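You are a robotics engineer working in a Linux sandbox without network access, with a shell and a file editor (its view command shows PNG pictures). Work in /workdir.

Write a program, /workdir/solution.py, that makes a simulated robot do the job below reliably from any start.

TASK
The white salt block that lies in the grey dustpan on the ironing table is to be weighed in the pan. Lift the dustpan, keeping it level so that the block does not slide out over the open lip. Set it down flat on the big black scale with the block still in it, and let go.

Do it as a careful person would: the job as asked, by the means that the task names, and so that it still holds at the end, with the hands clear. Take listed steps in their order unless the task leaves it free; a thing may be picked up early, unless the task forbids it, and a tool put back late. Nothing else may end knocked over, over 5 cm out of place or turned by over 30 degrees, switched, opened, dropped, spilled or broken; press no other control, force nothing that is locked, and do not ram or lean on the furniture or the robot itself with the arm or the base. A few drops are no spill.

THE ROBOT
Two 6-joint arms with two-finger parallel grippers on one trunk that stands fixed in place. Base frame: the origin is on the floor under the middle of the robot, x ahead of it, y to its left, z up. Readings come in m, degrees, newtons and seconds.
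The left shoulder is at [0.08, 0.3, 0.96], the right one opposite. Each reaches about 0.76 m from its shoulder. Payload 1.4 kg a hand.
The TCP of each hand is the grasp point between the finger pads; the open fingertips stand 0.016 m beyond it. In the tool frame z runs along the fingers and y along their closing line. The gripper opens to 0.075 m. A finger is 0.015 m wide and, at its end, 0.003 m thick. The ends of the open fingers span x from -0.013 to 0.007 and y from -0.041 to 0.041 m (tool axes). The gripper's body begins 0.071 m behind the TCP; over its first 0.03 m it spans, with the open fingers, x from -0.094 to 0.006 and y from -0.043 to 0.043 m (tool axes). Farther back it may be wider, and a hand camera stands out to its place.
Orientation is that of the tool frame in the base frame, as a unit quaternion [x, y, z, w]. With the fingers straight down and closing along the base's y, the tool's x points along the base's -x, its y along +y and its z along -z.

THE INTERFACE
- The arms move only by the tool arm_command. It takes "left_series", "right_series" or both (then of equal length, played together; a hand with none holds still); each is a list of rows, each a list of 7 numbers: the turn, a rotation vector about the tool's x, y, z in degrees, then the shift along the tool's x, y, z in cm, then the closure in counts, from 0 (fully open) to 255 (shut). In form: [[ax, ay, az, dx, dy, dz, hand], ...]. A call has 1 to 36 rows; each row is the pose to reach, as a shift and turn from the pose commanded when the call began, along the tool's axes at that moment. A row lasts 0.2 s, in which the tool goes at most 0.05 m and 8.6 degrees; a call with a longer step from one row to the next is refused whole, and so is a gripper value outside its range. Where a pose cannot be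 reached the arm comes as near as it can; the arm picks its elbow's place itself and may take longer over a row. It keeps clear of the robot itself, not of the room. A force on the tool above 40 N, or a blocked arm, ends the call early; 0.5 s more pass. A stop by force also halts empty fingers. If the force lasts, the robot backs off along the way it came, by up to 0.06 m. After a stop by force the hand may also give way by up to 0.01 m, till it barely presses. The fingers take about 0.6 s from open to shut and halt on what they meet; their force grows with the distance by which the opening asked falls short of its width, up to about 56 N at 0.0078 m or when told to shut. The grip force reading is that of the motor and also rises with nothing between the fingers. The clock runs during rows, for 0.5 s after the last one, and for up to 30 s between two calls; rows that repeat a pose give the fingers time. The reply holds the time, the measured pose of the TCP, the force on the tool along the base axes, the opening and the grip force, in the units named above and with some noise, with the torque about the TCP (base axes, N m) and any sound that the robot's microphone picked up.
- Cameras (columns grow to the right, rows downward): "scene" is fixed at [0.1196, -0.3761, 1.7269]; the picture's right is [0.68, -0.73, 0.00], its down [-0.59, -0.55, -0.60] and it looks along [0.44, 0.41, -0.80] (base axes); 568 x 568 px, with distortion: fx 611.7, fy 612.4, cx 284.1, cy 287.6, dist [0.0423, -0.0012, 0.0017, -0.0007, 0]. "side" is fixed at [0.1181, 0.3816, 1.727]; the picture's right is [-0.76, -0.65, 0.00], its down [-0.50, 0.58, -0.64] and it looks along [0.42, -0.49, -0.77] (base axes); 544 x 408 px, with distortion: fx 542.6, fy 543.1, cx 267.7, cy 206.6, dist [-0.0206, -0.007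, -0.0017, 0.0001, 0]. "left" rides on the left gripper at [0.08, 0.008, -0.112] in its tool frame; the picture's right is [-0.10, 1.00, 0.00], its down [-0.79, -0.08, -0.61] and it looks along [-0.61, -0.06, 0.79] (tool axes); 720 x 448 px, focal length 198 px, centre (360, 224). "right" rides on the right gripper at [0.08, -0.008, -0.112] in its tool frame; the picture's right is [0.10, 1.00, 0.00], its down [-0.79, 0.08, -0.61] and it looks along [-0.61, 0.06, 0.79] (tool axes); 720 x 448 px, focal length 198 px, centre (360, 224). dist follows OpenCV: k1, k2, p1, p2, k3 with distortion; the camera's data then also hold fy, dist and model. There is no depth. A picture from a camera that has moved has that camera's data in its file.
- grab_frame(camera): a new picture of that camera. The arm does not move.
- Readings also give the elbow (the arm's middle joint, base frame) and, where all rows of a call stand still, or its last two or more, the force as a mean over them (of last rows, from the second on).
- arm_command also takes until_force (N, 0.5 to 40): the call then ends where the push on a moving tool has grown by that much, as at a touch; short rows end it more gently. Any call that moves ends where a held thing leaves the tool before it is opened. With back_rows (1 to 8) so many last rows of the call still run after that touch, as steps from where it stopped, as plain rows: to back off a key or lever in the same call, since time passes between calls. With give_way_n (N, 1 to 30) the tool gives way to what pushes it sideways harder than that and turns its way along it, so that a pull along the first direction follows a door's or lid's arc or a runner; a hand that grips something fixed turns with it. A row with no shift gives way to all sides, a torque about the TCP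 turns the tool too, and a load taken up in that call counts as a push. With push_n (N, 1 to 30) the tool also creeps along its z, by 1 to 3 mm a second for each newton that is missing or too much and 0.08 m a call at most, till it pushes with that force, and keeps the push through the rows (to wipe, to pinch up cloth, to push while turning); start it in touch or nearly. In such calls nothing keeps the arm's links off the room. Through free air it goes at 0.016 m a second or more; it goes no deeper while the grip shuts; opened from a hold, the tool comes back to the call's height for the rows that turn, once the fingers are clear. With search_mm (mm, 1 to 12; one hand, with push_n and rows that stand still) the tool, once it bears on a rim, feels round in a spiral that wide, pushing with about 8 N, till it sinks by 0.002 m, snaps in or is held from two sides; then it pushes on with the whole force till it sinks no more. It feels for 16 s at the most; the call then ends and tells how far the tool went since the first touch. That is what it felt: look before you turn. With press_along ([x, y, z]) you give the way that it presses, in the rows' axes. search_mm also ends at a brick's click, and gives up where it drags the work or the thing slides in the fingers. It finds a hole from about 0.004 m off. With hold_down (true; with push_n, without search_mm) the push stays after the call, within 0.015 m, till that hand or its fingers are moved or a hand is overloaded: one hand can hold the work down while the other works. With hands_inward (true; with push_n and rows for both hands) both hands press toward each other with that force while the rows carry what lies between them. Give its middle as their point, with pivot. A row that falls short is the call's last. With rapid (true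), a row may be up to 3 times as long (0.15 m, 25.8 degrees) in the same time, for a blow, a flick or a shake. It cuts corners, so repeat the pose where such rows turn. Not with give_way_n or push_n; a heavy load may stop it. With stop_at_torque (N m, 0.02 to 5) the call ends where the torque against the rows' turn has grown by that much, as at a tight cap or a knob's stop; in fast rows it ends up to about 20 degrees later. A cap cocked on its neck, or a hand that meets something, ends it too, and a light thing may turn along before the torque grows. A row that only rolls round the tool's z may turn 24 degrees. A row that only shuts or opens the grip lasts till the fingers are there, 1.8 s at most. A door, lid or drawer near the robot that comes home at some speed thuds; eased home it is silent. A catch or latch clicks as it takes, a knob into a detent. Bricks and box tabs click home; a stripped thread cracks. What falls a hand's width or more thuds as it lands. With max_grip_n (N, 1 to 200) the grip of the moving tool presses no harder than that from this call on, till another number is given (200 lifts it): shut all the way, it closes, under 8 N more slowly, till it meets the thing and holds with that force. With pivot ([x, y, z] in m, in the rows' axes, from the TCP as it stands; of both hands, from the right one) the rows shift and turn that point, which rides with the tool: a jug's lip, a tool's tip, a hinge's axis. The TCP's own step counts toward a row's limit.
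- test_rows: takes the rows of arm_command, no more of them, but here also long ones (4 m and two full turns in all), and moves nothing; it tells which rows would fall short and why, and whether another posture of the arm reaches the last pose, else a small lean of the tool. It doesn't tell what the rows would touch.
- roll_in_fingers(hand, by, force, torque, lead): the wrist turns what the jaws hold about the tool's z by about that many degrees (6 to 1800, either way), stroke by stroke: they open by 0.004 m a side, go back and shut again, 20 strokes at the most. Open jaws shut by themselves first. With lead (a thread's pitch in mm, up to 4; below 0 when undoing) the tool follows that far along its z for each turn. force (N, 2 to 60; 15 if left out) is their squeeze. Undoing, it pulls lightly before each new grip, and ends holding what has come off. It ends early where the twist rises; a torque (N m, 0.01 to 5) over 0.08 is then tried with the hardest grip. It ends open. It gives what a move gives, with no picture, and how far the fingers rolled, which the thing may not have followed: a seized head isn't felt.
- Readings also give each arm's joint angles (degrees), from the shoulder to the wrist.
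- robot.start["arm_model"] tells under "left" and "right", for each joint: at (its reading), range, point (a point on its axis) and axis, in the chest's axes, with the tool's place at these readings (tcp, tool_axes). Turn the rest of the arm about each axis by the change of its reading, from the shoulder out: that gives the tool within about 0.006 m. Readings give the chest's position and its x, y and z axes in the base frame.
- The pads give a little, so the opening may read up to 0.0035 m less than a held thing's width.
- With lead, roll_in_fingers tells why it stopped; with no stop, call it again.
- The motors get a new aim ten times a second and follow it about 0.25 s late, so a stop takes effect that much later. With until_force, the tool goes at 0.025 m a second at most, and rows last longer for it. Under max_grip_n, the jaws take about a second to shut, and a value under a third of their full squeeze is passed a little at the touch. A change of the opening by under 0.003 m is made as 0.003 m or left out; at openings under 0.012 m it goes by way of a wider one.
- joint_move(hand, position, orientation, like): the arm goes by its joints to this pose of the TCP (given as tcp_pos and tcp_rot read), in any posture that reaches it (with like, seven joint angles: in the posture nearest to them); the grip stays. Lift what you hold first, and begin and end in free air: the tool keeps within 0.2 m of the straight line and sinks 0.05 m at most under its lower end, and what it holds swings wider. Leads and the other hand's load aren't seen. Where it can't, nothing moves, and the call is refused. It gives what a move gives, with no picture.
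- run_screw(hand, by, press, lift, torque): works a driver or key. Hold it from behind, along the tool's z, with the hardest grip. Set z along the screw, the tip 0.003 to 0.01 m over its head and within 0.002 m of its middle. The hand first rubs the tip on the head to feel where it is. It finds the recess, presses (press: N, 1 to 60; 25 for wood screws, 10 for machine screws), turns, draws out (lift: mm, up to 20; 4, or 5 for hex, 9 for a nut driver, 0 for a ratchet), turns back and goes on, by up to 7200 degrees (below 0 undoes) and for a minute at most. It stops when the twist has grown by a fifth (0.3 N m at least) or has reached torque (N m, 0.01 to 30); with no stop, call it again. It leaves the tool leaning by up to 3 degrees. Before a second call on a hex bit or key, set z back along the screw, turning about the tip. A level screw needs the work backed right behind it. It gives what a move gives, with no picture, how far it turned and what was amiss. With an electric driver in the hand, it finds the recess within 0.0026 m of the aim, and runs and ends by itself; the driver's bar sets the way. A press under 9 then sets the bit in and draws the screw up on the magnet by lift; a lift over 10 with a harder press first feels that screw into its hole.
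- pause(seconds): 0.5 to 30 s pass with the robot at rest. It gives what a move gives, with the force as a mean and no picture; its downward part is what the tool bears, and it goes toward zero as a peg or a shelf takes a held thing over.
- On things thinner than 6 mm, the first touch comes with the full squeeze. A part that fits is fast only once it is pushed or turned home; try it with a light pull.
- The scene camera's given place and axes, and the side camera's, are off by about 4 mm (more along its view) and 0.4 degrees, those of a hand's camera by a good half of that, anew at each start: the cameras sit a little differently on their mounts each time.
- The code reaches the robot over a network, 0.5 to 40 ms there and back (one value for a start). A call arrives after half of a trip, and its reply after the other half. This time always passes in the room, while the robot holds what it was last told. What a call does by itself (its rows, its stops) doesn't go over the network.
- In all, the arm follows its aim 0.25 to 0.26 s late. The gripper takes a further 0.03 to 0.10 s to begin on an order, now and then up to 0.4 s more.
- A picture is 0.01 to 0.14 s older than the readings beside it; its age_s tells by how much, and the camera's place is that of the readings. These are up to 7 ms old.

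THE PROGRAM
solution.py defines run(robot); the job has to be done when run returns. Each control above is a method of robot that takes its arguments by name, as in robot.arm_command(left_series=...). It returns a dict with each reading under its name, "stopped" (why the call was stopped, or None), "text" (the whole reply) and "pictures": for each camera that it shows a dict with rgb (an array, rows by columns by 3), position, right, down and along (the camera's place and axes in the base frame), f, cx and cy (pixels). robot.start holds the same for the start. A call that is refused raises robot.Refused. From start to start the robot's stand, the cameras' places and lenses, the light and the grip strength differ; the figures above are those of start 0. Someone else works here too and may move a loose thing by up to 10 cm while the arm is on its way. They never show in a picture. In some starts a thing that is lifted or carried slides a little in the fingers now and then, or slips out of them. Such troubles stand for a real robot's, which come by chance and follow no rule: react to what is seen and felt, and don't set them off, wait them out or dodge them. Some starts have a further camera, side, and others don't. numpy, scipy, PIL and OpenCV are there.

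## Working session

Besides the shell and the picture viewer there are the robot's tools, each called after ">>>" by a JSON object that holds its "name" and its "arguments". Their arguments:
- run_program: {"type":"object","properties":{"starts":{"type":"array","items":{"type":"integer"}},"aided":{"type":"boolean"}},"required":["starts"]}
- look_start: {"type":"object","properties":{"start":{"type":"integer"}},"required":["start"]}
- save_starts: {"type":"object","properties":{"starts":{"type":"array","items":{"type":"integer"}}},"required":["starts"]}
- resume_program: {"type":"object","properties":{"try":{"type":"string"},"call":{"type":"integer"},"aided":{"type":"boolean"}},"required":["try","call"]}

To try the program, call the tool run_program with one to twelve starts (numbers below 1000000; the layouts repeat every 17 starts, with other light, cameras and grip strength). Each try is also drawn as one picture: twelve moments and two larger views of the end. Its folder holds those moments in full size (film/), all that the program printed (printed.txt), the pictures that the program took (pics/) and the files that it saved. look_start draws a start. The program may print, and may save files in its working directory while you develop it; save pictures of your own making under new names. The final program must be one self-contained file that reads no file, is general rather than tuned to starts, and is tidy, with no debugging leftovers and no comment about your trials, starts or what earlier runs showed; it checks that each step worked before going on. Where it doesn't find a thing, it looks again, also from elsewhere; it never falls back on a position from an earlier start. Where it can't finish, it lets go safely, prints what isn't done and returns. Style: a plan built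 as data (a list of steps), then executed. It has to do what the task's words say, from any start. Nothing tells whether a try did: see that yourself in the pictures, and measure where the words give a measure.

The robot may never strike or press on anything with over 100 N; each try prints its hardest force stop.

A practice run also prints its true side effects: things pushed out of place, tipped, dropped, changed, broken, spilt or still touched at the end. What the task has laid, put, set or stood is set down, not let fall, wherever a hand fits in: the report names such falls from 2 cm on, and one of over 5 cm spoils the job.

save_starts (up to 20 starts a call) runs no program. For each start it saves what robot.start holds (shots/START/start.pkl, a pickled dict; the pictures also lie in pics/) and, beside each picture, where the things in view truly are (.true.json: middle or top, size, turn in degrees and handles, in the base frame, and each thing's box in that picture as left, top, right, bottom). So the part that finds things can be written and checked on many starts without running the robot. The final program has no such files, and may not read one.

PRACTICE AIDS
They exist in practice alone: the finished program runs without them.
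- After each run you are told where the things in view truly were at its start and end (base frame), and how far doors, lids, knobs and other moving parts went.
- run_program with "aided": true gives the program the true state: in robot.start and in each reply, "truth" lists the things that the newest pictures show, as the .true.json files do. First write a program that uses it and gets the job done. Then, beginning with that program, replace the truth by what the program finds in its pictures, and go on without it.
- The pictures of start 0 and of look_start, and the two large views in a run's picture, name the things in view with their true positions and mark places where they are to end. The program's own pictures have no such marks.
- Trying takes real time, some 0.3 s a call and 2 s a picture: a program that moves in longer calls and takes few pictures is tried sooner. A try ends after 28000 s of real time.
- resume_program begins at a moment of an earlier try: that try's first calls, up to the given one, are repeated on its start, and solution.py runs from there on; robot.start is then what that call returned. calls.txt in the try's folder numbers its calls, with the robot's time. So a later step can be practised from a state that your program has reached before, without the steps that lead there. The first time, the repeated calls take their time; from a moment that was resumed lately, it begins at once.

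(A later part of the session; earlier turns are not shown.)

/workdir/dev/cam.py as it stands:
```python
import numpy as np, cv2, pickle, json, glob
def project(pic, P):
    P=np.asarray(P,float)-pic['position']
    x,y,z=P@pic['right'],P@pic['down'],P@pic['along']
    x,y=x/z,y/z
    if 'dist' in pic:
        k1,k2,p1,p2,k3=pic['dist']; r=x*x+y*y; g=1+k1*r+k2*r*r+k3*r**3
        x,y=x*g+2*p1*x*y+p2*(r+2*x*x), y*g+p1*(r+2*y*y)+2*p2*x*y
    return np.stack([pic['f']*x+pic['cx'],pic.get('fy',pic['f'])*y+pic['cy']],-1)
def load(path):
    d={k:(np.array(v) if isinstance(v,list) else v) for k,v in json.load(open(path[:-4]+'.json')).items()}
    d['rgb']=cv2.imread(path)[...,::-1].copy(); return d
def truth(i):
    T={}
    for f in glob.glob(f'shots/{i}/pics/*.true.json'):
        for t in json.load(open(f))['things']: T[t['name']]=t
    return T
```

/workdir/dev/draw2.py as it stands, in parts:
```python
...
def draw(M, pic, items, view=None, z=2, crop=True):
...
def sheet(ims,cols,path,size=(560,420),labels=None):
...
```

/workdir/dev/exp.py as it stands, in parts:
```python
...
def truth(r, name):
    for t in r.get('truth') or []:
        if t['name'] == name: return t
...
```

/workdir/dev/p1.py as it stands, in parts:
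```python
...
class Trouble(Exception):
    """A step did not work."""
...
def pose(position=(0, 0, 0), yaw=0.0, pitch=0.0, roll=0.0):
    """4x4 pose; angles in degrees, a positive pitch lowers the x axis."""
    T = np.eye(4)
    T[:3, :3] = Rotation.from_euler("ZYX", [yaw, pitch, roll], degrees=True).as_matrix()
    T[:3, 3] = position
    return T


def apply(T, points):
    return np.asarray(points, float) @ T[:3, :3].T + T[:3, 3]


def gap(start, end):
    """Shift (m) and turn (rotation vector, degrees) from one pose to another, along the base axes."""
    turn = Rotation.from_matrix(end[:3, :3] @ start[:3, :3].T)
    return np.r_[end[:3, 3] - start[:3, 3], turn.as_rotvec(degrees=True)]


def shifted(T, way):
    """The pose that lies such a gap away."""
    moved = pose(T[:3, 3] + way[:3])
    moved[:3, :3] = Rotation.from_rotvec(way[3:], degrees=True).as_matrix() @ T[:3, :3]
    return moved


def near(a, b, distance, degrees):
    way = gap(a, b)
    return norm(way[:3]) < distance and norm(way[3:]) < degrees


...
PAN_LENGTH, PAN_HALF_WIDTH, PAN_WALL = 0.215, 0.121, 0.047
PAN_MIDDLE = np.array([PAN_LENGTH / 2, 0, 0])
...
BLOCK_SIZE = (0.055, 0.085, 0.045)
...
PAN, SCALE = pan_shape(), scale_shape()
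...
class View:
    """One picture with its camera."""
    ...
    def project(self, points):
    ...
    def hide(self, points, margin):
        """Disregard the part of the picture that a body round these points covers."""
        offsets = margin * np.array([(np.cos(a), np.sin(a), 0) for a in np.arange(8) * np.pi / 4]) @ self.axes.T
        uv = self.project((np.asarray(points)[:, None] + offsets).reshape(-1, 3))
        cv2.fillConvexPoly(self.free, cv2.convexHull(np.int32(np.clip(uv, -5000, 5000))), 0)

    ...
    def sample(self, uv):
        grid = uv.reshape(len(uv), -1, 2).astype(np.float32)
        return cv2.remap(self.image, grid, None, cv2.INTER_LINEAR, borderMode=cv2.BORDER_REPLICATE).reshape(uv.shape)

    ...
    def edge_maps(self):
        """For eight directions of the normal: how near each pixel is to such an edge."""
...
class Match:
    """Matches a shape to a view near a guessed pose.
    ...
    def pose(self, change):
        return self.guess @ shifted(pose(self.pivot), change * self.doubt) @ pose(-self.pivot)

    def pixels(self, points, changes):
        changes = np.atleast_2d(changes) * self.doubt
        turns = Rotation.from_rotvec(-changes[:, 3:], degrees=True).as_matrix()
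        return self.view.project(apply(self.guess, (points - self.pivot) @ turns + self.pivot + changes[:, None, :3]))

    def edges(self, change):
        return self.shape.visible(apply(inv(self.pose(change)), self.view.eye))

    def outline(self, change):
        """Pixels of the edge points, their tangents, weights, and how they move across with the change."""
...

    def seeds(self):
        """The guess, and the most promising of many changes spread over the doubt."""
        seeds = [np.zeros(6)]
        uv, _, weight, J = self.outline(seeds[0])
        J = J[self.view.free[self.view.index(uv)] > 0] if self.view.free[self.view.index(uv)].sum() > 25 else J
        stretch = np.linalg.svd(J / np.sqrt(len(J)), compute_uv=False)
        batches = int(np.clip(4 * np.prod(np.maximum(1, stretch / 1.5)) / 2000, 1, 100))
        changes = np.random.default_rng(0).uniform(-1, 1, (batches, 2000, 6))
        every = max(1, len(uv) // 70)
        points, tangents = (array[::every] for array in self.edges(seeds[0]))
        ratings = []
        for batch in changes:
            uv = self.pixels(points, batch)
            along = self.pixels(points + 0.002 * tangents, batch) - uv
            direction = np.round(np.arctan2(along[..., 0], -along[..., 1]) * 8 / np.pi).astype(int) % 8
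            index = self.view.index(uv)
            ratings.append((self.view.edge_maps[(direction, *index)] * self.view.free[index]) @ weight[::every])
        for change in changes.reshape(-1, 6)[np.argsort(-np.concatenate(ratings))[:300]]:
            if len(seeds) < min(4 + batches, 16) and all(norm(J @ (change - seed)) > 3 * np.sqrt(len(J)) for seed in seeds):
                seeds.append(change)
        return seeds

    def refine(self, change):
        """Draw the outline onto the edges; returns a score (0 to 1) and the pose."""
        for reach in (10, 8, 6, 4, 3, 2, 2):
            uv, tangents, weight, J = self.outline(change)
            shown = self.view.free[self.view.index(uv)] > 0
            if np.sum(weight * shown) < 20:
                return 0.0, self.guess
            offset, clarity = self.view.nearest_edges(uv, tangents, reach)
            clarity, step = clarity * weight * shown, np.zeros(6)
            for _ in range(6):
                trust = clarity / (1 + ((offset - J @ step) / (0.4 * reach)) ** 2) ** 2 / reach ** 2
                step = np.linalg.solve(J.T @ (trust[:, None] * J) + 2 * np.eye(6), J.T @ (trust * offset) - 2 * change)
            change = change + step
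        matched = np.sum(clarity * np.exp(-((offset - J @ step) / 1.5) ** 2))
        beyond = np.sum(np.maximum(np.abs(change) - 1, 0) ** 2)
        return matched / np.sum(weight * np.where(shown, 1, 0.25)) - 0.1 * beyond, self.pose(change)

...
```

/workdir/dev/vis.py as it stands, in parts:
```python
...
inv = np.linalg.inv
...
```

```bash
cd /workdir; cat > dev/p2.py <<'E'


# ---------------------------------------------------------------- the arms

class Arm:
    """One arm, moved by true tool poses.

    The joints stand some degrees off their readings (offsets, learnt from the cameras), sag under a
    load (allowed for in advance) and stop short through friction (trim, learnt from the readings).
    """

    JOINTS = [0, 1, 3, 4, 5, 6]
    STIFFNESS = np.radians([80.0, 80.0, 80.0, 10.0, 10.0, 10.0])   # N m per degree
    LEAST_BEND = 22.0

    def __init__(self, robot, side):
        self.robot, self.side, self.reply = robot, side, robot.start
        model = robot.start["arm_model"][side]
        self.zero, limits, pivots, axes = (np.array(model[key])[self.JOINTS] for key in ("at", "range", "point", "axis"))
        self.pivots = pivots + robot.start["chest position"]
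        self.axes = axes / norm(axes, axis=1, keepdims=True)
        self.low, self.high = limits[:, 0] + 3, limits[:, 1] - 3
        self.low[2] = self.LEAST_BEND
        self.home = self.command = self.reading
        self.joints = self.aim = self.zero
        self.offsets, self.rest, self.trim = np.zeros(6), np.zeros(6), np.zeros(6)
        self.closure = 0

    @property
    def reading(self):
        T = pose(self.reply[self.side + "_tcp_pos"])
        T[:3, :3] = Rotation.from_quat(self.reply[self.side + "_tcp_rot"]).as_matrix()
        return T

    @property
    def tool(self):
        return shifted(self.chain(self.joints + self.offsets)[0], self.rest)

    @property
    def width(self):
        return self.reply[self.side + "_width"]

    def chain(self, joints):
        """Tool pose, joint pivots and joint axes at these angles."""
        T, pivots, axes = np.eye(4), [], []
        turns = Rotation.from_rotvec(self.axes * (joints - self.zero)[:, None], degrees=True).as_matrix()
        for pivot, axis, turn in zip(self.pivots, self.axes, turns):
            pivots.append(apply(T, pivot))
            axes.append(T[:3, :3] @ axis)
            link = np.eye(4)
            link[:3, :3], link[:3, 3] = turn, pivot - turn @ pivot
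            T = T @ link
        return T @ self.home, np.array(pivots), np.array(axes)

    def solve(self, target, joints, offsets=0.0, rounds=30, damping=1e-4):
        """Joint angles for a tool pose, and by how much (m) they miss it."""
        lever = 0.2
        for _ in range(rounds):
            T, pivots, axes = self.chain(joints)
            way = gap(T, target)
            error = np.r_[way[:3], lever * np.radians(way[3:])]
            if norm(error) < 1e-4:
                break
            J = np.hstack([np.cross(axes, T[:3, 3] - pivots), lever * axes])
            step = np.degrees(np.linalg.solve(J @ J.T + damping * np.eye(6), J @ error))
            joints = np.clip(joints + step / max(1, np.abs(step).max() / 20), self.low + offsets, self.high + offsets)
        return joints, norm(error)

    def calibrate(self, tool):
        """Learn from a sighting of the tool's true pose."""
        joints, _ = self.solve(tool, self.joints + self.offsets, self.offsets, rounds=2, damping=0.005)
        self.offsets = np.clip(joints - self.joints, -12, 12)
        self.rest = gap(self.chain(self.joints + self.offsets)[0], tool)

    def posture(self, target, load):
        """Joint readings for a tool pose, their sag under a load (newtons, place) there, and the miss."""
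        joints, miss = self.solve(shifted(target, -self.rest), self.joints + self.offsets, self.offsets)
        sag = np.zeros(6)
        if load:
            _, pivots, axes = self.chain(joints)
            weight, place = load
            sag = np.sum(axes * np.cross(apply(target, place) - pivots, [0, 0, weight]), 1) / self.STIFFNESS
        return joints - self.offsets, sag, miss

    def reaches(self, target, load=None):
        joints, sag, miss = self.posture(target, load)
        spare = np.minimum(joints + np.minimum(sag, 0) - self.low, self.high - joints - np.maximum(sag, 0))
        return miss < 0.001 and spare.min() > 2

    def links(self):
        """Point sets that span the upper arm, the forearm and the hand."""
        _, pivots, _ = self.chain(self.joints + self.offsets)
        hand = apply(self.tool, [(0, 0, -0.03), (-0.06, 0, -0.1), (0.06, 0, -0.11)])
        return pivots[1:3], pivots[2:5], np.vstack([pivots[3:], hand])

    def play(self, poses):
        """Run through commanded poses, one a row."""
        for first in range(0, len(poses), 36):
            ways = [gap(np.eye(4), inv(self.command) @ T) for T in poses[first:first + 36]]
            rows = [[*way[3:].tolist(), *(100 * way[:3]).tolist(), self.closure] for way in ways]
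            self.reply = self.robot.arm_command(**{self.side + "_series": rows})
            self.command = poses[first + len(rows) - 1]
            angles = np.array(self.reply[self.side + "_joint angles"])[self.JOINTS]
            self.joints, _ = self.solve(self.reading, angles, np.clip(angles, self.low, self.high) * 0 + angles - np.clip(angles, self.low + 3, self.high - 3))
            if self.reply["stopped"] or "out of reach" in self.reply["text"]:
                self.command, self.trim = self.reading, np.zeros(6)
                raise Trouble(self.reply["stopped"] or "a pose was out of reach")

    def move(self, target, step=0.03, load=None):
        """Go straight to a tool pose, easing in and out, by at most a step (m) a row."""
        self.aim, sag, _ = self.posture(target, load)
        way = gap(self.command, self.chain(np.clip(self.aim + sag + self.trim, self.low, self.high))[0])
        count = int(1 + 1.6 * max(norm(way[:3]), norm(way[3:]) / 200) / step)
        shares = (1 - np.cos(np.pi * np.arange(1, count + 1) / count)) / 2
        self.play([shifted(self.command, share * way) for share in shares])

    def learn_lag(self, gain):
        """Add what the last move fell short by to the moves that follow."""
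        self.trim = np.clip(self.trim + gain * (self.aim - self.joints), -6, 6)

    def grip(self, closure):
        self.closure = closure
        self.play([self.command] * 4)
E
cat > dev/t11.py <<'E'
import sys,time,pickle,types,glob; sys.path.insert(0,'dev')
from draw2 import *; from cam import truth
M=types.ModuleType('M'); exec(open('dev/p1.py').read()+open('dev/p2.py').read(),M.__dict__); globals().update({k:v for k,v in M.__dict__.items() if k[0]!='_'})
np.set_printoptions(precision=1,suppress=True,linewidth=160)
starts=sorted(int(p.split('/')[1]) for p in glob.glob('shots/*/start.pkl'))[int(sys.argv[1])::2]
out=[]
for s in starts:
    st=pickle.load(open(f'shots/{s}/start.pkl','rb')); tr=truth(s)
    arms=[Arm(types.SimpleNamespace(start=st),k) for k in ('left','right')]
    for c in ('scene','side'):
        if c not in st['pictures']: continue
        v=View(st['pictures'][c])
        for a in arms:
            for l in a.links(): v.hide(l,.04)
        row=[s,c]
        for shape,true,g,piv in ((PAN,pose(np.array(tr['dustpan']['centre'])-[.044,0,.032]),pose([.45,0,.895]),PAN_MIDDLE),(SCALE,pose(np.array(tr['bathroom scale']['centre'])+[0,0,.012]),pose([.55,0,.91]),np.zeros(3))):
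            t=time.time(); m=Match(v,shape,g,(.18,.4,.025,2,2,30),piv); res=sorted(map(m.refine,m.seeds()),key=lambda r:-r[0])
            ok=[near(r[1],true,.025,5) for r in res]
            row.append(dict(score=res[0][0],T=res[0][1],err=gap(true@pose(piv),res[0][1]@pose(piv))*[1e3,1e3,1e3,1,1,1],n=sum(ok),ok=ok[0],wrong=max([r[0] for r in res if not near(r[1],true,.04,10)],default=0),t=time.time()-t))
            if shape is PAN: v.hide(apply(res[0][1],PAN.points),.005)
        out.append(row)
pickle.dump(out,open(f'dev/o{sys.argv[1]}.pkl','wb'))
E
cat > dev/t11r.py <<'E'
import pickle,numpy as np
np.set_printoptions(precision=1,suppress=True,linewidth=160)
R=pickle.load(open('dev/o0.pkl','rb'))+pickle.load(open('dev/o1.pkl','rb'))
for k,name in ((2,'pan'),(3,'scale')):
    for c in ('scene','side'):
        r=[x for x in R if x[1]==c]; E=np.array([x[k]['err'] for x in r if x[k]['ok']])
        print(name,c,'ok',len(E),'/',len(r),'mean',E.mean(0),'sd',E.std(0),'max',np.abs(E).max(0),'t %.1f'%np.mean([x[k]['t'] for x in r]))
        print('   scores',np.sort([x[k]['score']*100 for x in r]).astype(int)[[0,1,2,3,4,10,20,-1]],'wrong',np.sort([x[k]['wrong']*100 for x in r]).astype(int)[-5:],'hits',np.sort([x[k]['n'] for x in r])[:8],'bad',[(x[0],round(float(x[k]['score']),2)) for x in r if not x[k]['ok']])
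for c in ('scene','side'):
    d=np.array([x[3]['err'][:3]-x[2]['err'][:3] for x in R if x[1]==c and x[2]['ok'] and x[3]['ok']]); print(c,'scale-pan',d.mean(0),d.std(0),d.min(0),d.max(0))
E
export OMP_NUM_THREADS=1; time (python dev/t11.py 0 & python dev/t11.py 1; wait); python dev/t11r.py
```

```text
pan scene ok 37 / 37 mean [-0.9  0.1 -0.5 -0.1  0.1 -0. ] sd [3.7 5.6 4.9 0.3 0.3 0.2] max [ 9.2 12.3 15.2  0.6  1.   0.7] t 3.0
   scores [66 68 68 69 69 73 78 85] wrong [44 44 45 45 45] hits [ 5  6  9 11 11 12 12 12] bad []
pan side ok 36 / 37 mean [ 0.3  1.6 -1.2 -0.1  0.3 -0. ] sd [4.8 3.6 4.7 0.2 0.4 0.2] max [10.  13.4 14.   0.8  1.   0.6] t 2.2
   scores [42 62 64 64 65 69 75 81] wrong [47 49 49 50 53] hits [0 1 2 2 2 2 4 6] bad [(15, 0.43)]
scale scene ok 37 / 37 mean [ 0.1 -0.5  2.1 -0.1 -0.  -0.1] sd [4.  6.6 4.3 0.4 0.3 0.2] max [ 8.1 18.  11.9  0.7  0.8  0.6] t 2.4
   scores [71 74 75 76 77 79 82 86] wrong [69 70 71 73 77] hits [ 8  8  8  9 10 11 11 11] bad []
scale side ok 37 / 37 mean [-0.8  1.1  3.  -0.1 -0.  -0. ] sd [4.4 5.3 2.7 0.3 0.3 0.2] max [ 8.5 12.   9.4  0.8  0.6  0.7] t 1.5
   scores [74 76 76 77 77 82 84 89] wrong [73 74 75 76 78] hits [ 1  2  7  8  8  8 10 10] bad []
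scene scale-pan [ 0.9 -0.6  2.5] [2.7 4.3 4.4] [ -4.5 -15.8 -14.3] [ 7.1  9.  10.4]
side scale-pan [-0.9 -0.2  4.3] [3.8 3.8 4.3] [-12.1  -8.9  -1.6] [ 7.  7. 16.]
real	3m0.532s
user	5m31.648s
sys	0m1.104s
```

```bash
cd /workdir; cat > dev/t12.py <<'E'
import sys,time,pickle,types,glob; sys.path.insert(0,'dev')
from draw2 import *; from cam import truth
M=types.ModuleType('M'); exec(open('dev/p1.py').read()+open('dev/p2.py').read(),M.__dict__); globals().update({k:v for k,v in M.__dict__.items() if k[0]!='_'})
R=pickle.load(open('dev/o0.pkl','rb'))+pickle.load(open('dev/o1.pkl','rb'))
sel=sorted(R,key=lambda x:-x[3]['wrong'])[:3]+[x for x in R if not x[2]['ok']]+sorted([x for x in R if x[2]['ok']],key=lambda x:-abs(x[3]['err'][2]-x[2]['err'][2]))[:2]
ims=[];lab=[]
for x in sel:
    s,c=x[:2]; st=pickle.load(open(f'shots/{s}/start.pkl','rb')); tr=truth(s)
    arms=[Arm(types.SimpleNamespace(start=st),k) for k in ('left','right')]
    v=View(st['pictures'][c])
    for a in arms:
        for l in a.links(): v.hide(l,.04)
    v.hide(apply(x[2]['T'],PAN.points),.005)
    m=Match(v,SCALE,pose([.55,0,.91]),(.18,.4,.025,2,2,30),np.zeros(3)); res=sorted(map(m.refine,m.seeds()),key=lambda r:-r[0])
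    w=[r for r in res if not near(r[1],res[0][1],.04,10)]
    ims.append(draw(M,st['pictures'][c],[(PAN,x[2]['T']),(SCALE,res[0][1]),(SCALE,w[0][1] if w else None)],v,crop=False,z=2)); lab.append(f"{s} {c} {w[0][0] if w else 0:.2f}")
sheet(ims,3,'dev/v.png',(660,600),lab)
E
python dev/t12.py
```

```text
(no output)
```

View /workdir/dev/v.png

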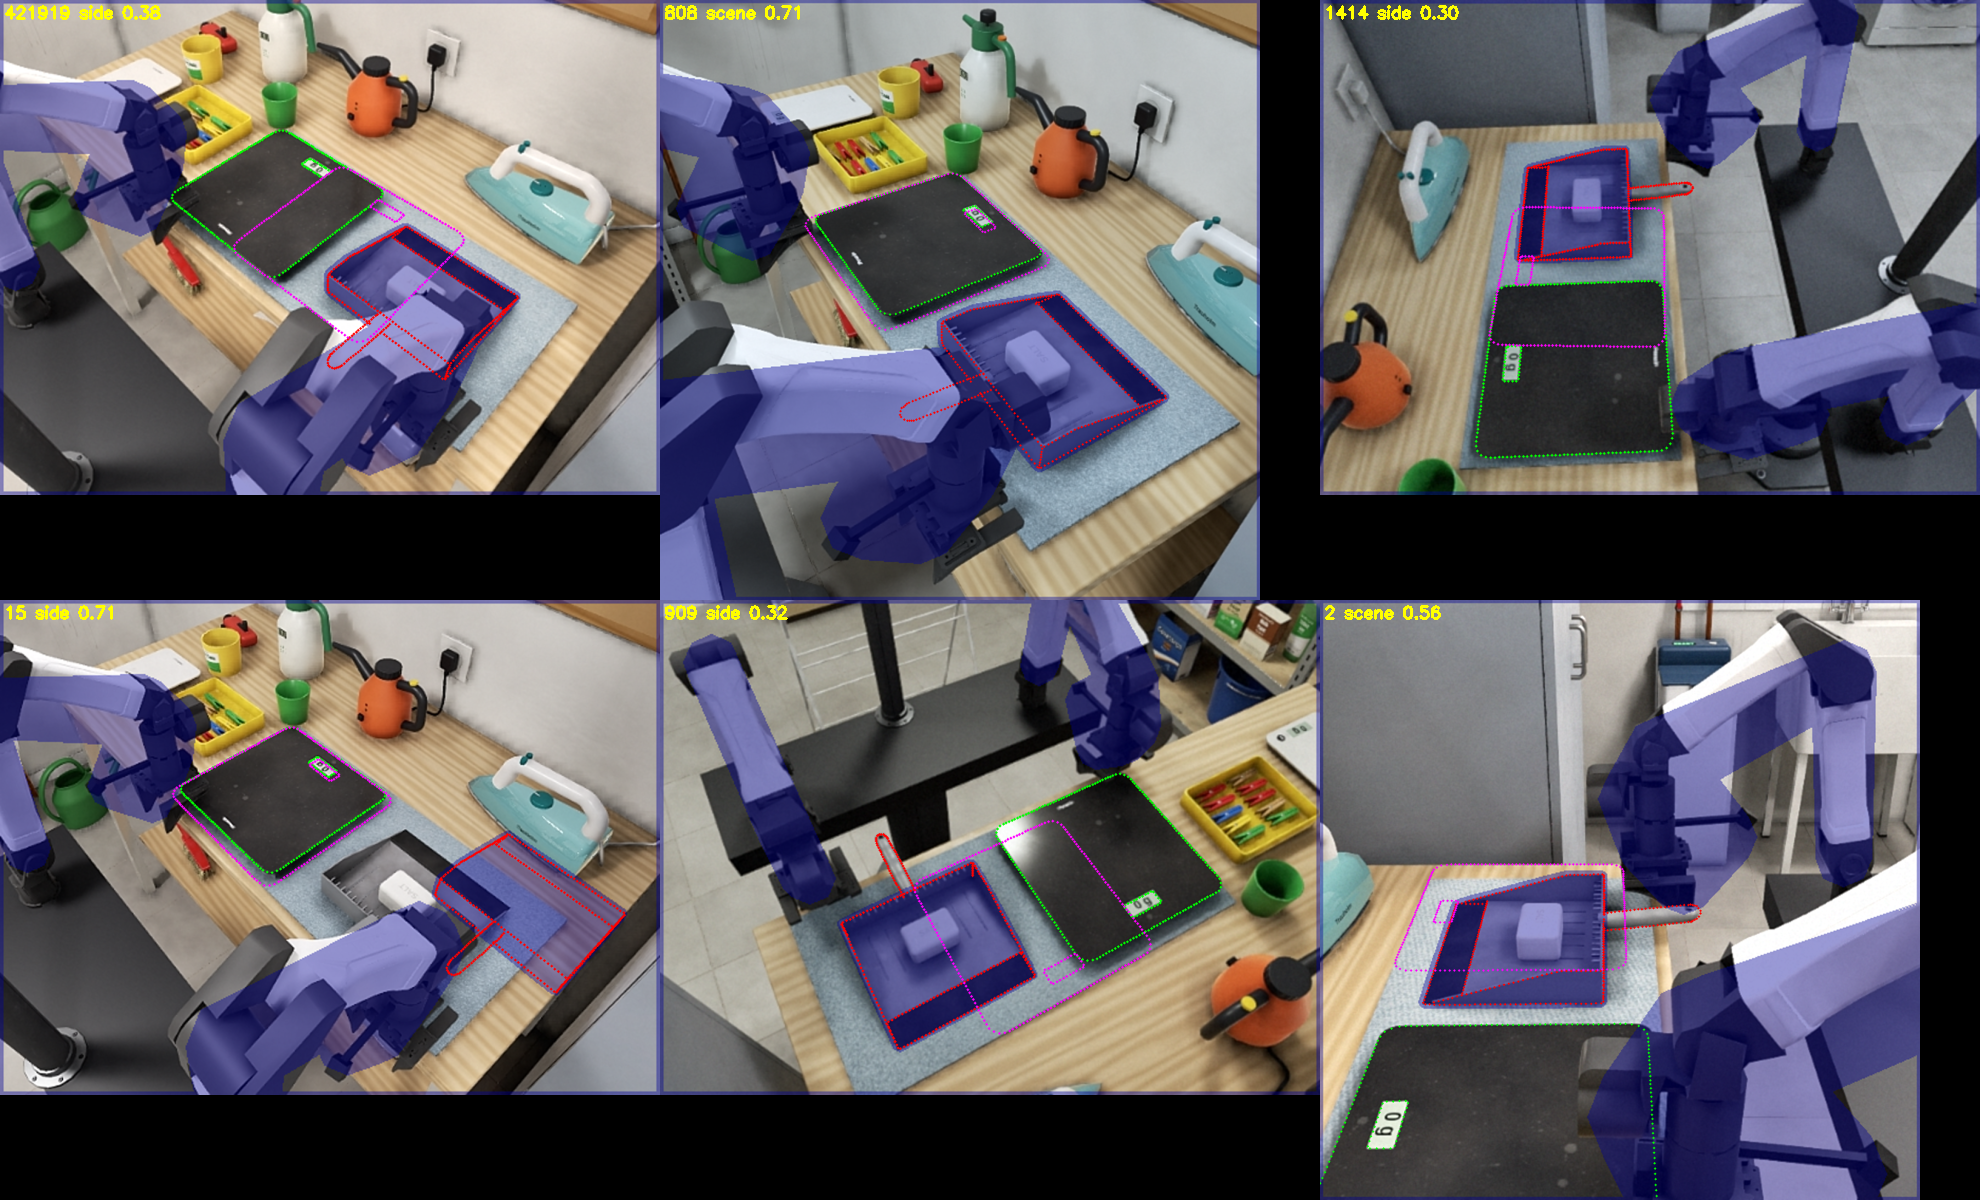

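```bash
cd /workdir; cat > dev/t13.py <<'E'
import sys,pickle,glob; sys.path.insert(0,'dev')
from cam import *
T={}
for s in (0,3,6,9,909,1414,2):
    tr=truth(s); off=np.array(tr['dustpan']['centre'])-[.522,-.17,.918]
    for k,t in tr.items():
        if 'peg' in k and 'box' not in k: continue
        T[k]=(np.round(np.array(t['centre'])-off,3).tolist(),t.get('size'),t.get('yaw'))
for k,v in T.items(): print(k,v)
P=[]
for p in sorted(glob.glob('shots/*/start.pkl')):
    st=pickle.load(open(p,'rb')); P.append((p.split('/')[1],np.round(st['pictures']['scene']['position'],2).tolist(),np.round(st['pictures']['side']['position'],2).tolist() if 'side' in st['pictures'] else None))
print(P)
E
python dev/t13.py
```

```text
Traceback (most recent call last):
  File "/workdir/dev/t13.py", line 8, in <module>
    T[k]=(np.round(np.array(t['centre'])-off,3).tolist(),t.get('size'),t.get('yaw'))
                            ~^^^^^^^^^^
KeyError: 'centre'
```

```bash
cd /workdir; sed -i "s/t\['centre'\])-off/t.get('centre',t.get('top')))-off/" dev/t13.py; python dev/t13.py
```

```text
dustpan ([0.522, -0.17, 0.918], [0.343, 0.245, 0.064], 0.0)
bathroom scale pan ([0.552, 0.17, 0.91], [0.276, 0.22], 90.0)
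salt block ([0.56, -0.17, 0.912], [0.085, 0.055, 0.045], 90.0)
bathroom scale ([0.57, 0.17, 0.898], [0.3, 0.3, 0.024], 90.0)
peg box ([0.608, 0.48, 0.9], [0.2, 0.17, 0.04], -90.0)
[('0', [0.12, -0.38, 1.73], [0.12, 0.38, 1.73]), ('1', [0.21, 0.62, 1.56], [0.16, -0.64, 1.56]), ('10', [0.29, -0.72, 1.5], [0.86, 0.57, 1.5]), ('101', [0.85, 0.52, 1.58], [0.85, -0.32, 1.72]), ('1010', [0.38, -0.52, 1.74], [0.7, 0.41, 1.74]), ('11', [0.12, 0.37, 1.73], [0.76, 0.64, 2.01]), ('1111', [0.21, -0.53, 1.67], [-0.08, 0.73, 1.83]), ('12', [0.03, -0.9, 1.76], [0.75, 0.63, 2.02]), ('1212', [0.68, 0.5, 1.69], [-0.04, 0.54, 1.99]), ('13', [0.58, 0.48, 1.73], [0.01, -0.55, 2.01]), ('1313', [0.84, 0.5, 1.6], [0.05, -0.54, 1.6]), ('14', [0.87, 0.51, 1.57], [0.37, 0.89, 1.84]), ('1414', [0.14, -0.39, 1.74], [0.47, 0.53, 1.74]), ('15', [0.63, 0.59, 1.62], [0.07, -0.46, 1.64]), ('1515', [0.19, 0.88, 1.82], [0.75, 0.57, 1.59]), ('16', [0.83, 0.62, 1.46], [0.25, 0.83, 1.89]), ('1616', [0.76, 0.52, 1.63], [0.12, 0.39, 1.72]), ('1717', [-0.0, 0.59, 1.99], [0.11, -0.75, 1.92]), ('2', [0.41, 0.73, 1.47], [0.13, -0.88, 1.78]), ('202', [0.82, 0.45, 1.66], [0.08, -0.45, 1.66]), ('3', [0.18, -0.48, 1.69], [0.14, 0.52, 1.64]), ('303', [0.76, 0.66, 1.47], [0.15, -0.62, 1.52]), ('31818', [0.75, 0.47, 1.68], [0.14, 0.46, 1.68]), ('4', [0.53, 0.7, 1.5], [-0.25, 0.84, 2.21]), ('404', [0.61, 0.5, 1.71], [0.28, -0.49, 1.71]), ('421919', [0.04, 0.39, 1.68], [0.02, -0.44, 1.62]), ('5', [0.89, -0.2, 1.73], [0.74, 0.65, 1.5]), ('505', [0.73, 0.66, 1.48], [0.2, -0.63, 1.59]), ('552020', [0.22, -0.63, 1.55], [0.68, 0.64, 1.55]), ('6', [0.17, -0.45, 1.71], [0.79, 0.4, 1.76]), ('606', [0.56, 0.65, 1.57], [0.33, -0.64, 1.57]), ('7', [0.91, 0.22, 1.72], [0.1, 0.64, 2.0]), ('707', [0.7, 0.76, 1.94], [0.19, 0.49, 1.68]), ('8',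 [0.6, 0.51, 1.71], [0.12, -0.4, 1.71]), ('808', [0.18, -0.6, 1.57], [0.17, 0.4, 1.74]), ('9', [0.78, 0.62, 1.58], [-0.01, 0.55, 2.0]), ('909', [0.72, 0.43, 1.73], [0.87, -0.27, 1.73])]
```

```bash
cd /workdir; python - <<'E'
s=open('dev/p1.py').read()
a=s.index('    def seeds(self):'); b=s.index('    def refine(self')
s=s[:a]+'''    def rate(self, changes):
        """Roughly how well the outline lies on edges after each of many changes."""
        points, tangents = self.edges(np.zeros(6))
        weight = self.outline(np.zeros(6))[2]
        few = slice(0, None, max(1, len(points) // 70))
        ratings = []
        for batch in np.array_split(changes, 1 + len(changes) // 1000):
            uv = self.pixels(points[few], batch)
            along = self.pixels(points[few] + 0.002 * tangents[few], batch) - uv
            direction = np.round(np.arctan2(along[..., 0], -along[..., 1]) * 8 / np.pi).astype(int) % 8
            index = self.view.index(uv)
            ratings.append((self.view.edge_maps[(direction, *index)] * self.view.free[index]) @ weight[few])
        return np.concatenate(ratings)

    def seeds(self):
        """The guess, and the most promising of many changes spread over the doubt."""
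        J = self.outline(np.zeros(6))[3]
        _, stretch, ways = np.linalg.svd(np.clip(J, -500, 500) / np.sqrt(len(J)), full_matrices=False)
        count = int(np.clip(4 * np.prod(np.maximum(1, stretch / 1.5)), 500, 200000))
        random = np.random.default_rng(0)
        changes = random.uniform(-1, 1, (count, 6))
        changes = changes[np.argsort(-self.rate(changes))[:20 + count // 500]]
        for blur in (4, 2):
            trials = changes[:, None] + random.normal(size=(len(changes), 24, 6)) * np.minimum(blur / stretch, 0.3) @ ways
            trials[:, 0] = changes
            ratings = self.rate(trials.reshape(-1, 6)).reshape(len(changes), -1)
            changes = trials[np.arange(len(changes)), ratings.argmax(1)][np.argsort(-ratings.max(1))]
        seeds = [np.zeros(6)]
        for change in changes:
            if all(norm(stretch * (ways @ (change - seed))) > 2.5 for seed in seeds):
                seeds.append(change)
        return seeds[:min(4 + count // 3000, 14)]

'''+s[b:]
s+='''

FOUND, CERTAIN = 0.52, 0.62


def locate(views, shape, guess, doubts, pivot=(0, 0, 0)):
    """The pose on which the views agree, sought within ever wider doubts; None if no view shows it."""
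    results = [(0.0, guess)] * len(views)
    for doubt in doubts:
        for k, view in enumerate(views):
            score, T = Match(view, shape, guess, doubt, pivot).best()
            if score > results[k][0] + 0.04:
                results[k] = score, T
        top, best = max(results, key=lambda result: result[0])
        if top > CERTAIN:
            break
    ways = [gap(best, T) for score, T in results if score > FOUND and near(best, T, 0.03, 6)]
    return shifted(best, np.mean(ways, 0)) if ways else None


def block_place(view, pan):
    """Where in the pan's frame a block-sized patch is far brighter than the pan; None if there is none."""
    cell = 0.005
    xs, ys = np.arange(0, PAN_LENGTH + 0.04, cell), np.arange(-PAN_HALF_WIDTH, PAN_HALF_WIDTH, cell)
    grid = np.stack(np.broadcast_arrays(xs[:, None], ys, BLOCK_SIZE[2]), -1)
    eye = apply(inv(pan), view.eye)
    beneath = eye + (grid - eye) * eye[2] / (eye[2] - BLOCK_SIZE[2])
    uv = view.project(apply(pan, grid))
    brightness = view.sample(uv)[..., 0]
    floor = (beneath[..., 0] > 0) & (beneath[..., 0] < 0.17) & (np.abs(beneath[..., 1]) < PAN_HALF_WIDTH)
    bright = np.clip(brightness - np.median(brightness[floor]), 0, 1)
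    patch = cv2.blur(cv2.erode(bright, np.ones((5, 5))), (9, 5), borderType=cv2.BORDER_CONSTANT)
    patch[(np.abs(grid[..., 1]) > PAN_HALF_WIDTH - 0.025) | (grid[..., 0] < 0.025) | (grid[..., 0] > PAN_LENGTH - 0.02)] = 0
    i, j = np.unravel_index(patch.argmax(), patch.shape)
    return grid[i, j], patch[i, j], patch
'''
open('dev/p1.py','w').write(s)
s=open('dev/p2.py').read()
s=s.replace('''        hand = apply(self.tool, [(0, 0, -0.03), (-0.06, 0, -0.1), (0.06, 0, -0.11)])
        return pivots[1:3], pivots[2:5], np.vstack([pivots[3:], hand])''','''        forearm = np.vstack([pivots[2:4], pivots[2] + (0, 0, 0.05), pivots[3] + (0, 0, 0.02)])
        return pivots[1:3], forearm, np.vstack([pivots[3:], apply(self.tool, [(0, 0, -0.035), (-0.06, 0, -0.1)])])''')
s=s.replace('''            angles = np.array(self.reply[self.side + "_joint angles"])[self.JOINTS]
            self.joints, _ = self.solve(self.reading, angles, np.clip(angles, self.low, self.high) * 0 + angles - np.clip(angles, self.low + 3, self.high - 3))
''','''            self.joints = np.array(self.reply[self.side + "_joint angles"])[self.JOINTS]
''')
open('dev/p2.py','w').write(s)
E
cat > dev/lib.py <<'E'
import sys,time,pickle,types,glob,os; sys.path.insert(0,'dev')
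from draw2 import *; from cam import truth, load
M=types.ModuleType('M'); exec(''.join(open(f).read() for f in ('dev/p1.py','dev/p2.py','dev/p3.py') if os.path.exists(f)),M.__dict__); globals().update({k:v for k,v in M.__dict__.items() if k[0]!='_'})
np.set_printoptions(precision=1,suppress=True,linewidth=170)
MM=np.array([1e3,1e3,1e3,1,1,1])
E
cat > dev/t14.py <<'E'
from lib import *
for s in (0,10):
    LOG,st=pickle.load(open(f'runs/006_start{s}/log.pkl','rb')); A=Arm(types.SimpleNamespace(start=st),'right')
    def camT(p): v=View(p); T=pose(v.eye); T[:3,:3]=v.axes; return T
    mount=inv(A.reading)@camT(st['pictures']['right'])
    for e in LOG[::2]:
        A.reply=e['reply']; q=np.array(e['reply']['right_joint angles'])[A.JOINTS]
        print(s,e['tag'],'fk',gap(A.reading,A.chain(q)[0])*MM,'creep',gap(A.reading,camT(e['pics']['right'])@inv(mount))*MM)
R=pickle.load(open('dev/o0.pkl','rb'))+pickle.load(open('dev/o1.pkl','rb')); out=[]
for x in R:
    if not x[2]['ok']: continue
    s,c=x[:2]; st=pickle.load(open(f'shots/{s}/start.pkl','rb')); v=View(st['pictures'][c])
    p,val,patch=block_place(v,x[2]['T']); patch[6:28,10:38]=0
    out.append((round(float(val),2),round(float(patch.max()),2),s,c,np.round(p[:2]*1000).tolist()))
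out.sort(); print(out[:8],out[-3:]); print(sorted(o[1] for o in out)[-8:]); P=np.array([o[4] for o in out]); print(P.mean(0),P.std(0),P.min(0),P.max(0))
E
python dev/t14.py
```

```text
0 hover fk [ 0.  -0.  -0.4 -0.1  0.2  0.2] creep [ 0.  -0.1  0.1 -0.1  0.1  0.1]
0 at fk [ 0.4 -0.2  0.2 -0.1 -0.1 -0. ] creep [-0.5 -0.3 -0.  -0.1  0.  -0.1]
0 lift fk [-0.1  0.1 -0.5 -0.1  0.1  0.1] creep [-0.1 -0.2 -0.1 -0.1  0.1  0. ]
0 carry fk [ 0.1 -0.5  0.  -0.  -0.   0. ] creep [-0.5 -0.   0.  -0.1 -0.1  0. ]
0 carry fk [ 0.1 -0.4  0.1 -0.1  0.   0.1] creep [-0.4 -0.2 -0.  -0.2  0.1  0.1]
0 down fk [ 0.3 -0.2 -0.5 -0.1  0.1 -0.1] creep [-0.2  0.  -0.2 -0.2  0.  -0.1]
0 off fk [ 0.  -0.   0.4 -0.1  0.   0.1] creep [-0.1 -0.   0.1 -0.2  0.1  0. ]
10 hover fk [ 0.  -0.2  0.3  0.1 -0.1 -0.1] creep [-0.2  0.1  0.4  0.  -0.1 -0. ]
10 at fk [ 0.  -0.3  0.5  0.1 -0.2 -0.1] creep [-0.4  0.1  0.7  0.2 -0.1  0. ]
10 lift fk [-0.1 -0.4 -0.1  0.   0.  -0.1] creep [-0.6 -0.1  0.7  0.1 -0.1 -0. ]
10 carry fk [-0.1  0.2  0.8  0.1 -0.1  0. ] creep [-0.5  0.   0.9  0.1 -0.1  0. ]
10 carry fk [ 0.1 -0.1  0.5  0.1 -0.   0. ] creep [-0.1  0.2  0.7  0.1 -0.   0.1]
10 down fk [-0.5  0.2  0.3  0.  -0.1  0.1] creep [-0.4  0.1  0.4  0.1 -0.1  0.1]
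10 off fk [ 0.1 -0.4 -0.1  0.  -0.  -0.1] creep [-0.4  0.1  0.6  0.1 -0.1  0. ]
[(0.16, 0.15, 505, 'side', [90.0, -11.0]), (0.17, 0.17, 12, 'scene', [120.0, -96.0]), (0.17, 0.17, 552020, 'scene', [195.0, 94.0]), (0.18, 0.18, 2, 'side', [195.0, 94.0]), (0.2, 0.2, 1, 'side', [120.0, -96.0]), (0.29, 0.29, 10, 'scene', [125.0, -96.0]), (0.3, 0.06, 5, 'scene', [80.0, 9.0]), (0.32, 0.04, 3, 'scene', [85.0, 9.0])] [(0.5, 0.1, 1414, 'side', [80.0, 4.0]), (0.51, 0.1, 11, 'side', [80.0, 4.0]), (0.58, 0.58, 303, 'side', [25.0, 94.0])]
[0.21, 0.21, 0.22, 0.26, 0.29, 0.37, 0.42, 0.58]
[83.8  6.9] [22.2 28.8] [ 25. -96.] [195.  94.]
```

```bash
cd /workdir; python - <<'E'
s=open('dev/p1.py').read()
a=s.index('def block_place')
s=s[:a]+'''def block_place(view, pan):
    """How much whiter than the pan its whitest block-sized patch is."""
    xs, ys = np.arange(0, PAN_LENGTH, 0.005), np.arange(-PAN_HALF_WIDTH, PAN_HALF_WIDTH, 0.005)
    grid = np.stack(np.broadcast_arrays(xs[:, None], ys, 0.0), -1)
    floor = view.sample(view.project(apply(pan, grid)))
    uv = view.project(apply(pan, grid + (0, 0, BLOCK_SIZE[2] - 0.01)))
    lighter, bluer = np.moveaxis(view.sample(uv) - np.median(floor[:34], (0, 1)), 2, 0)
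    white = np.clip(lighter - np.abs(bluer), 0, 1) * view.free[view.index(uv)]
    patch = cv2.blur(cv2.erode(white, np.ones((5, 5))), (9, 5), borderType=cv2.BORDER_CONSTANT)
    patch[:5] = patch[-5:] = patch[:, :5] = patch[:, -5:] = 0
    i, j = np.unravel_index(patch.argmax(), patch.shape)
    return grid[i, j], patch[i, j], patch
'''
open('dev/p1.py','w').write(s)
E
cat > dev/t14.py <<'E'
from lib import *
R=pickle.load(open('dev/o0.pkl','rb'))+pickle.load(open('dev/o1.pkl','rb')); out=[]
for x in R:
    if not x[2]['ok']: continue
    s,c=x[:2]; st=pickle.load(open(f'shots/{s}/start.pkl','rb')); v=View(st['pictures'][c])
    for a in [Arm(types.SimpleNamespace(start=st),k) for k in ('left','right')]:
        for l in a.links(): v.hide(l,.05)
    p,val,patch=block_place(v,x[2]['T']); patch[6:28,10:38]=0
    out.append((round(float(val),2),round(float(patch.max()),2),s,c,np.round(p[:2]*1000).tolist(),draw(M,st['pictures'][c],[(PAN,x[2]['T'])],v)))
out.sort(key=lambda o:o[0]); print([o[:5] for o in out[:12]]); o2=sorted(out,key=lambda o:-o[1])[:4]; print([o[:5] for o in o2])
sheet([o[5] for o in out[:11]+o2],5,'dev/v.png',(380,340),[o[:4] for o in out[:11]+o2])
E
python dev/t14.py
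```

```text
[(0.02, 0.0, 421919, 'side', [95.0, 14.0]), (0.09, 0.09, 1313, 'side', [120.0, -86.0]), (0.21, 0.03, 202, 'side', [90.0, 14.0]), (0.24, 0.24, 505, 'side', [130.0, -81.0]), (0.27, 0.06, 5, 'scene', [75.0, 9.0]), (0.3, 0.06, 3, 'scene', [90.0, 14.0]), (0.31, 0.07, 101, 'side', [75.0, 9.0]), (0.32, 0.07, 1212, 'scene', [80.0, -1.0]), (0.32, 0.04, 1212, 'side', [85.0, -1.0]), (0.32, 0.05, 3, 'side', [90.0, -16.0]), (0.32, 0.17, 7, 'scene', [75.0, -1.0]), (0.36, 0.36, 2, 'side', [130.0, -96.0])]
[(0.46, 0.46, 10, 'scene', [130.0, -96.0]), (0.44, 0.44, 303, 'side', [125.0, -96.0]), (0.39, 0.39, 12, 'scene', [125.0, -96.0]), (0.38, 0.38, 1, 'side', [125.0, -86.0])]
```

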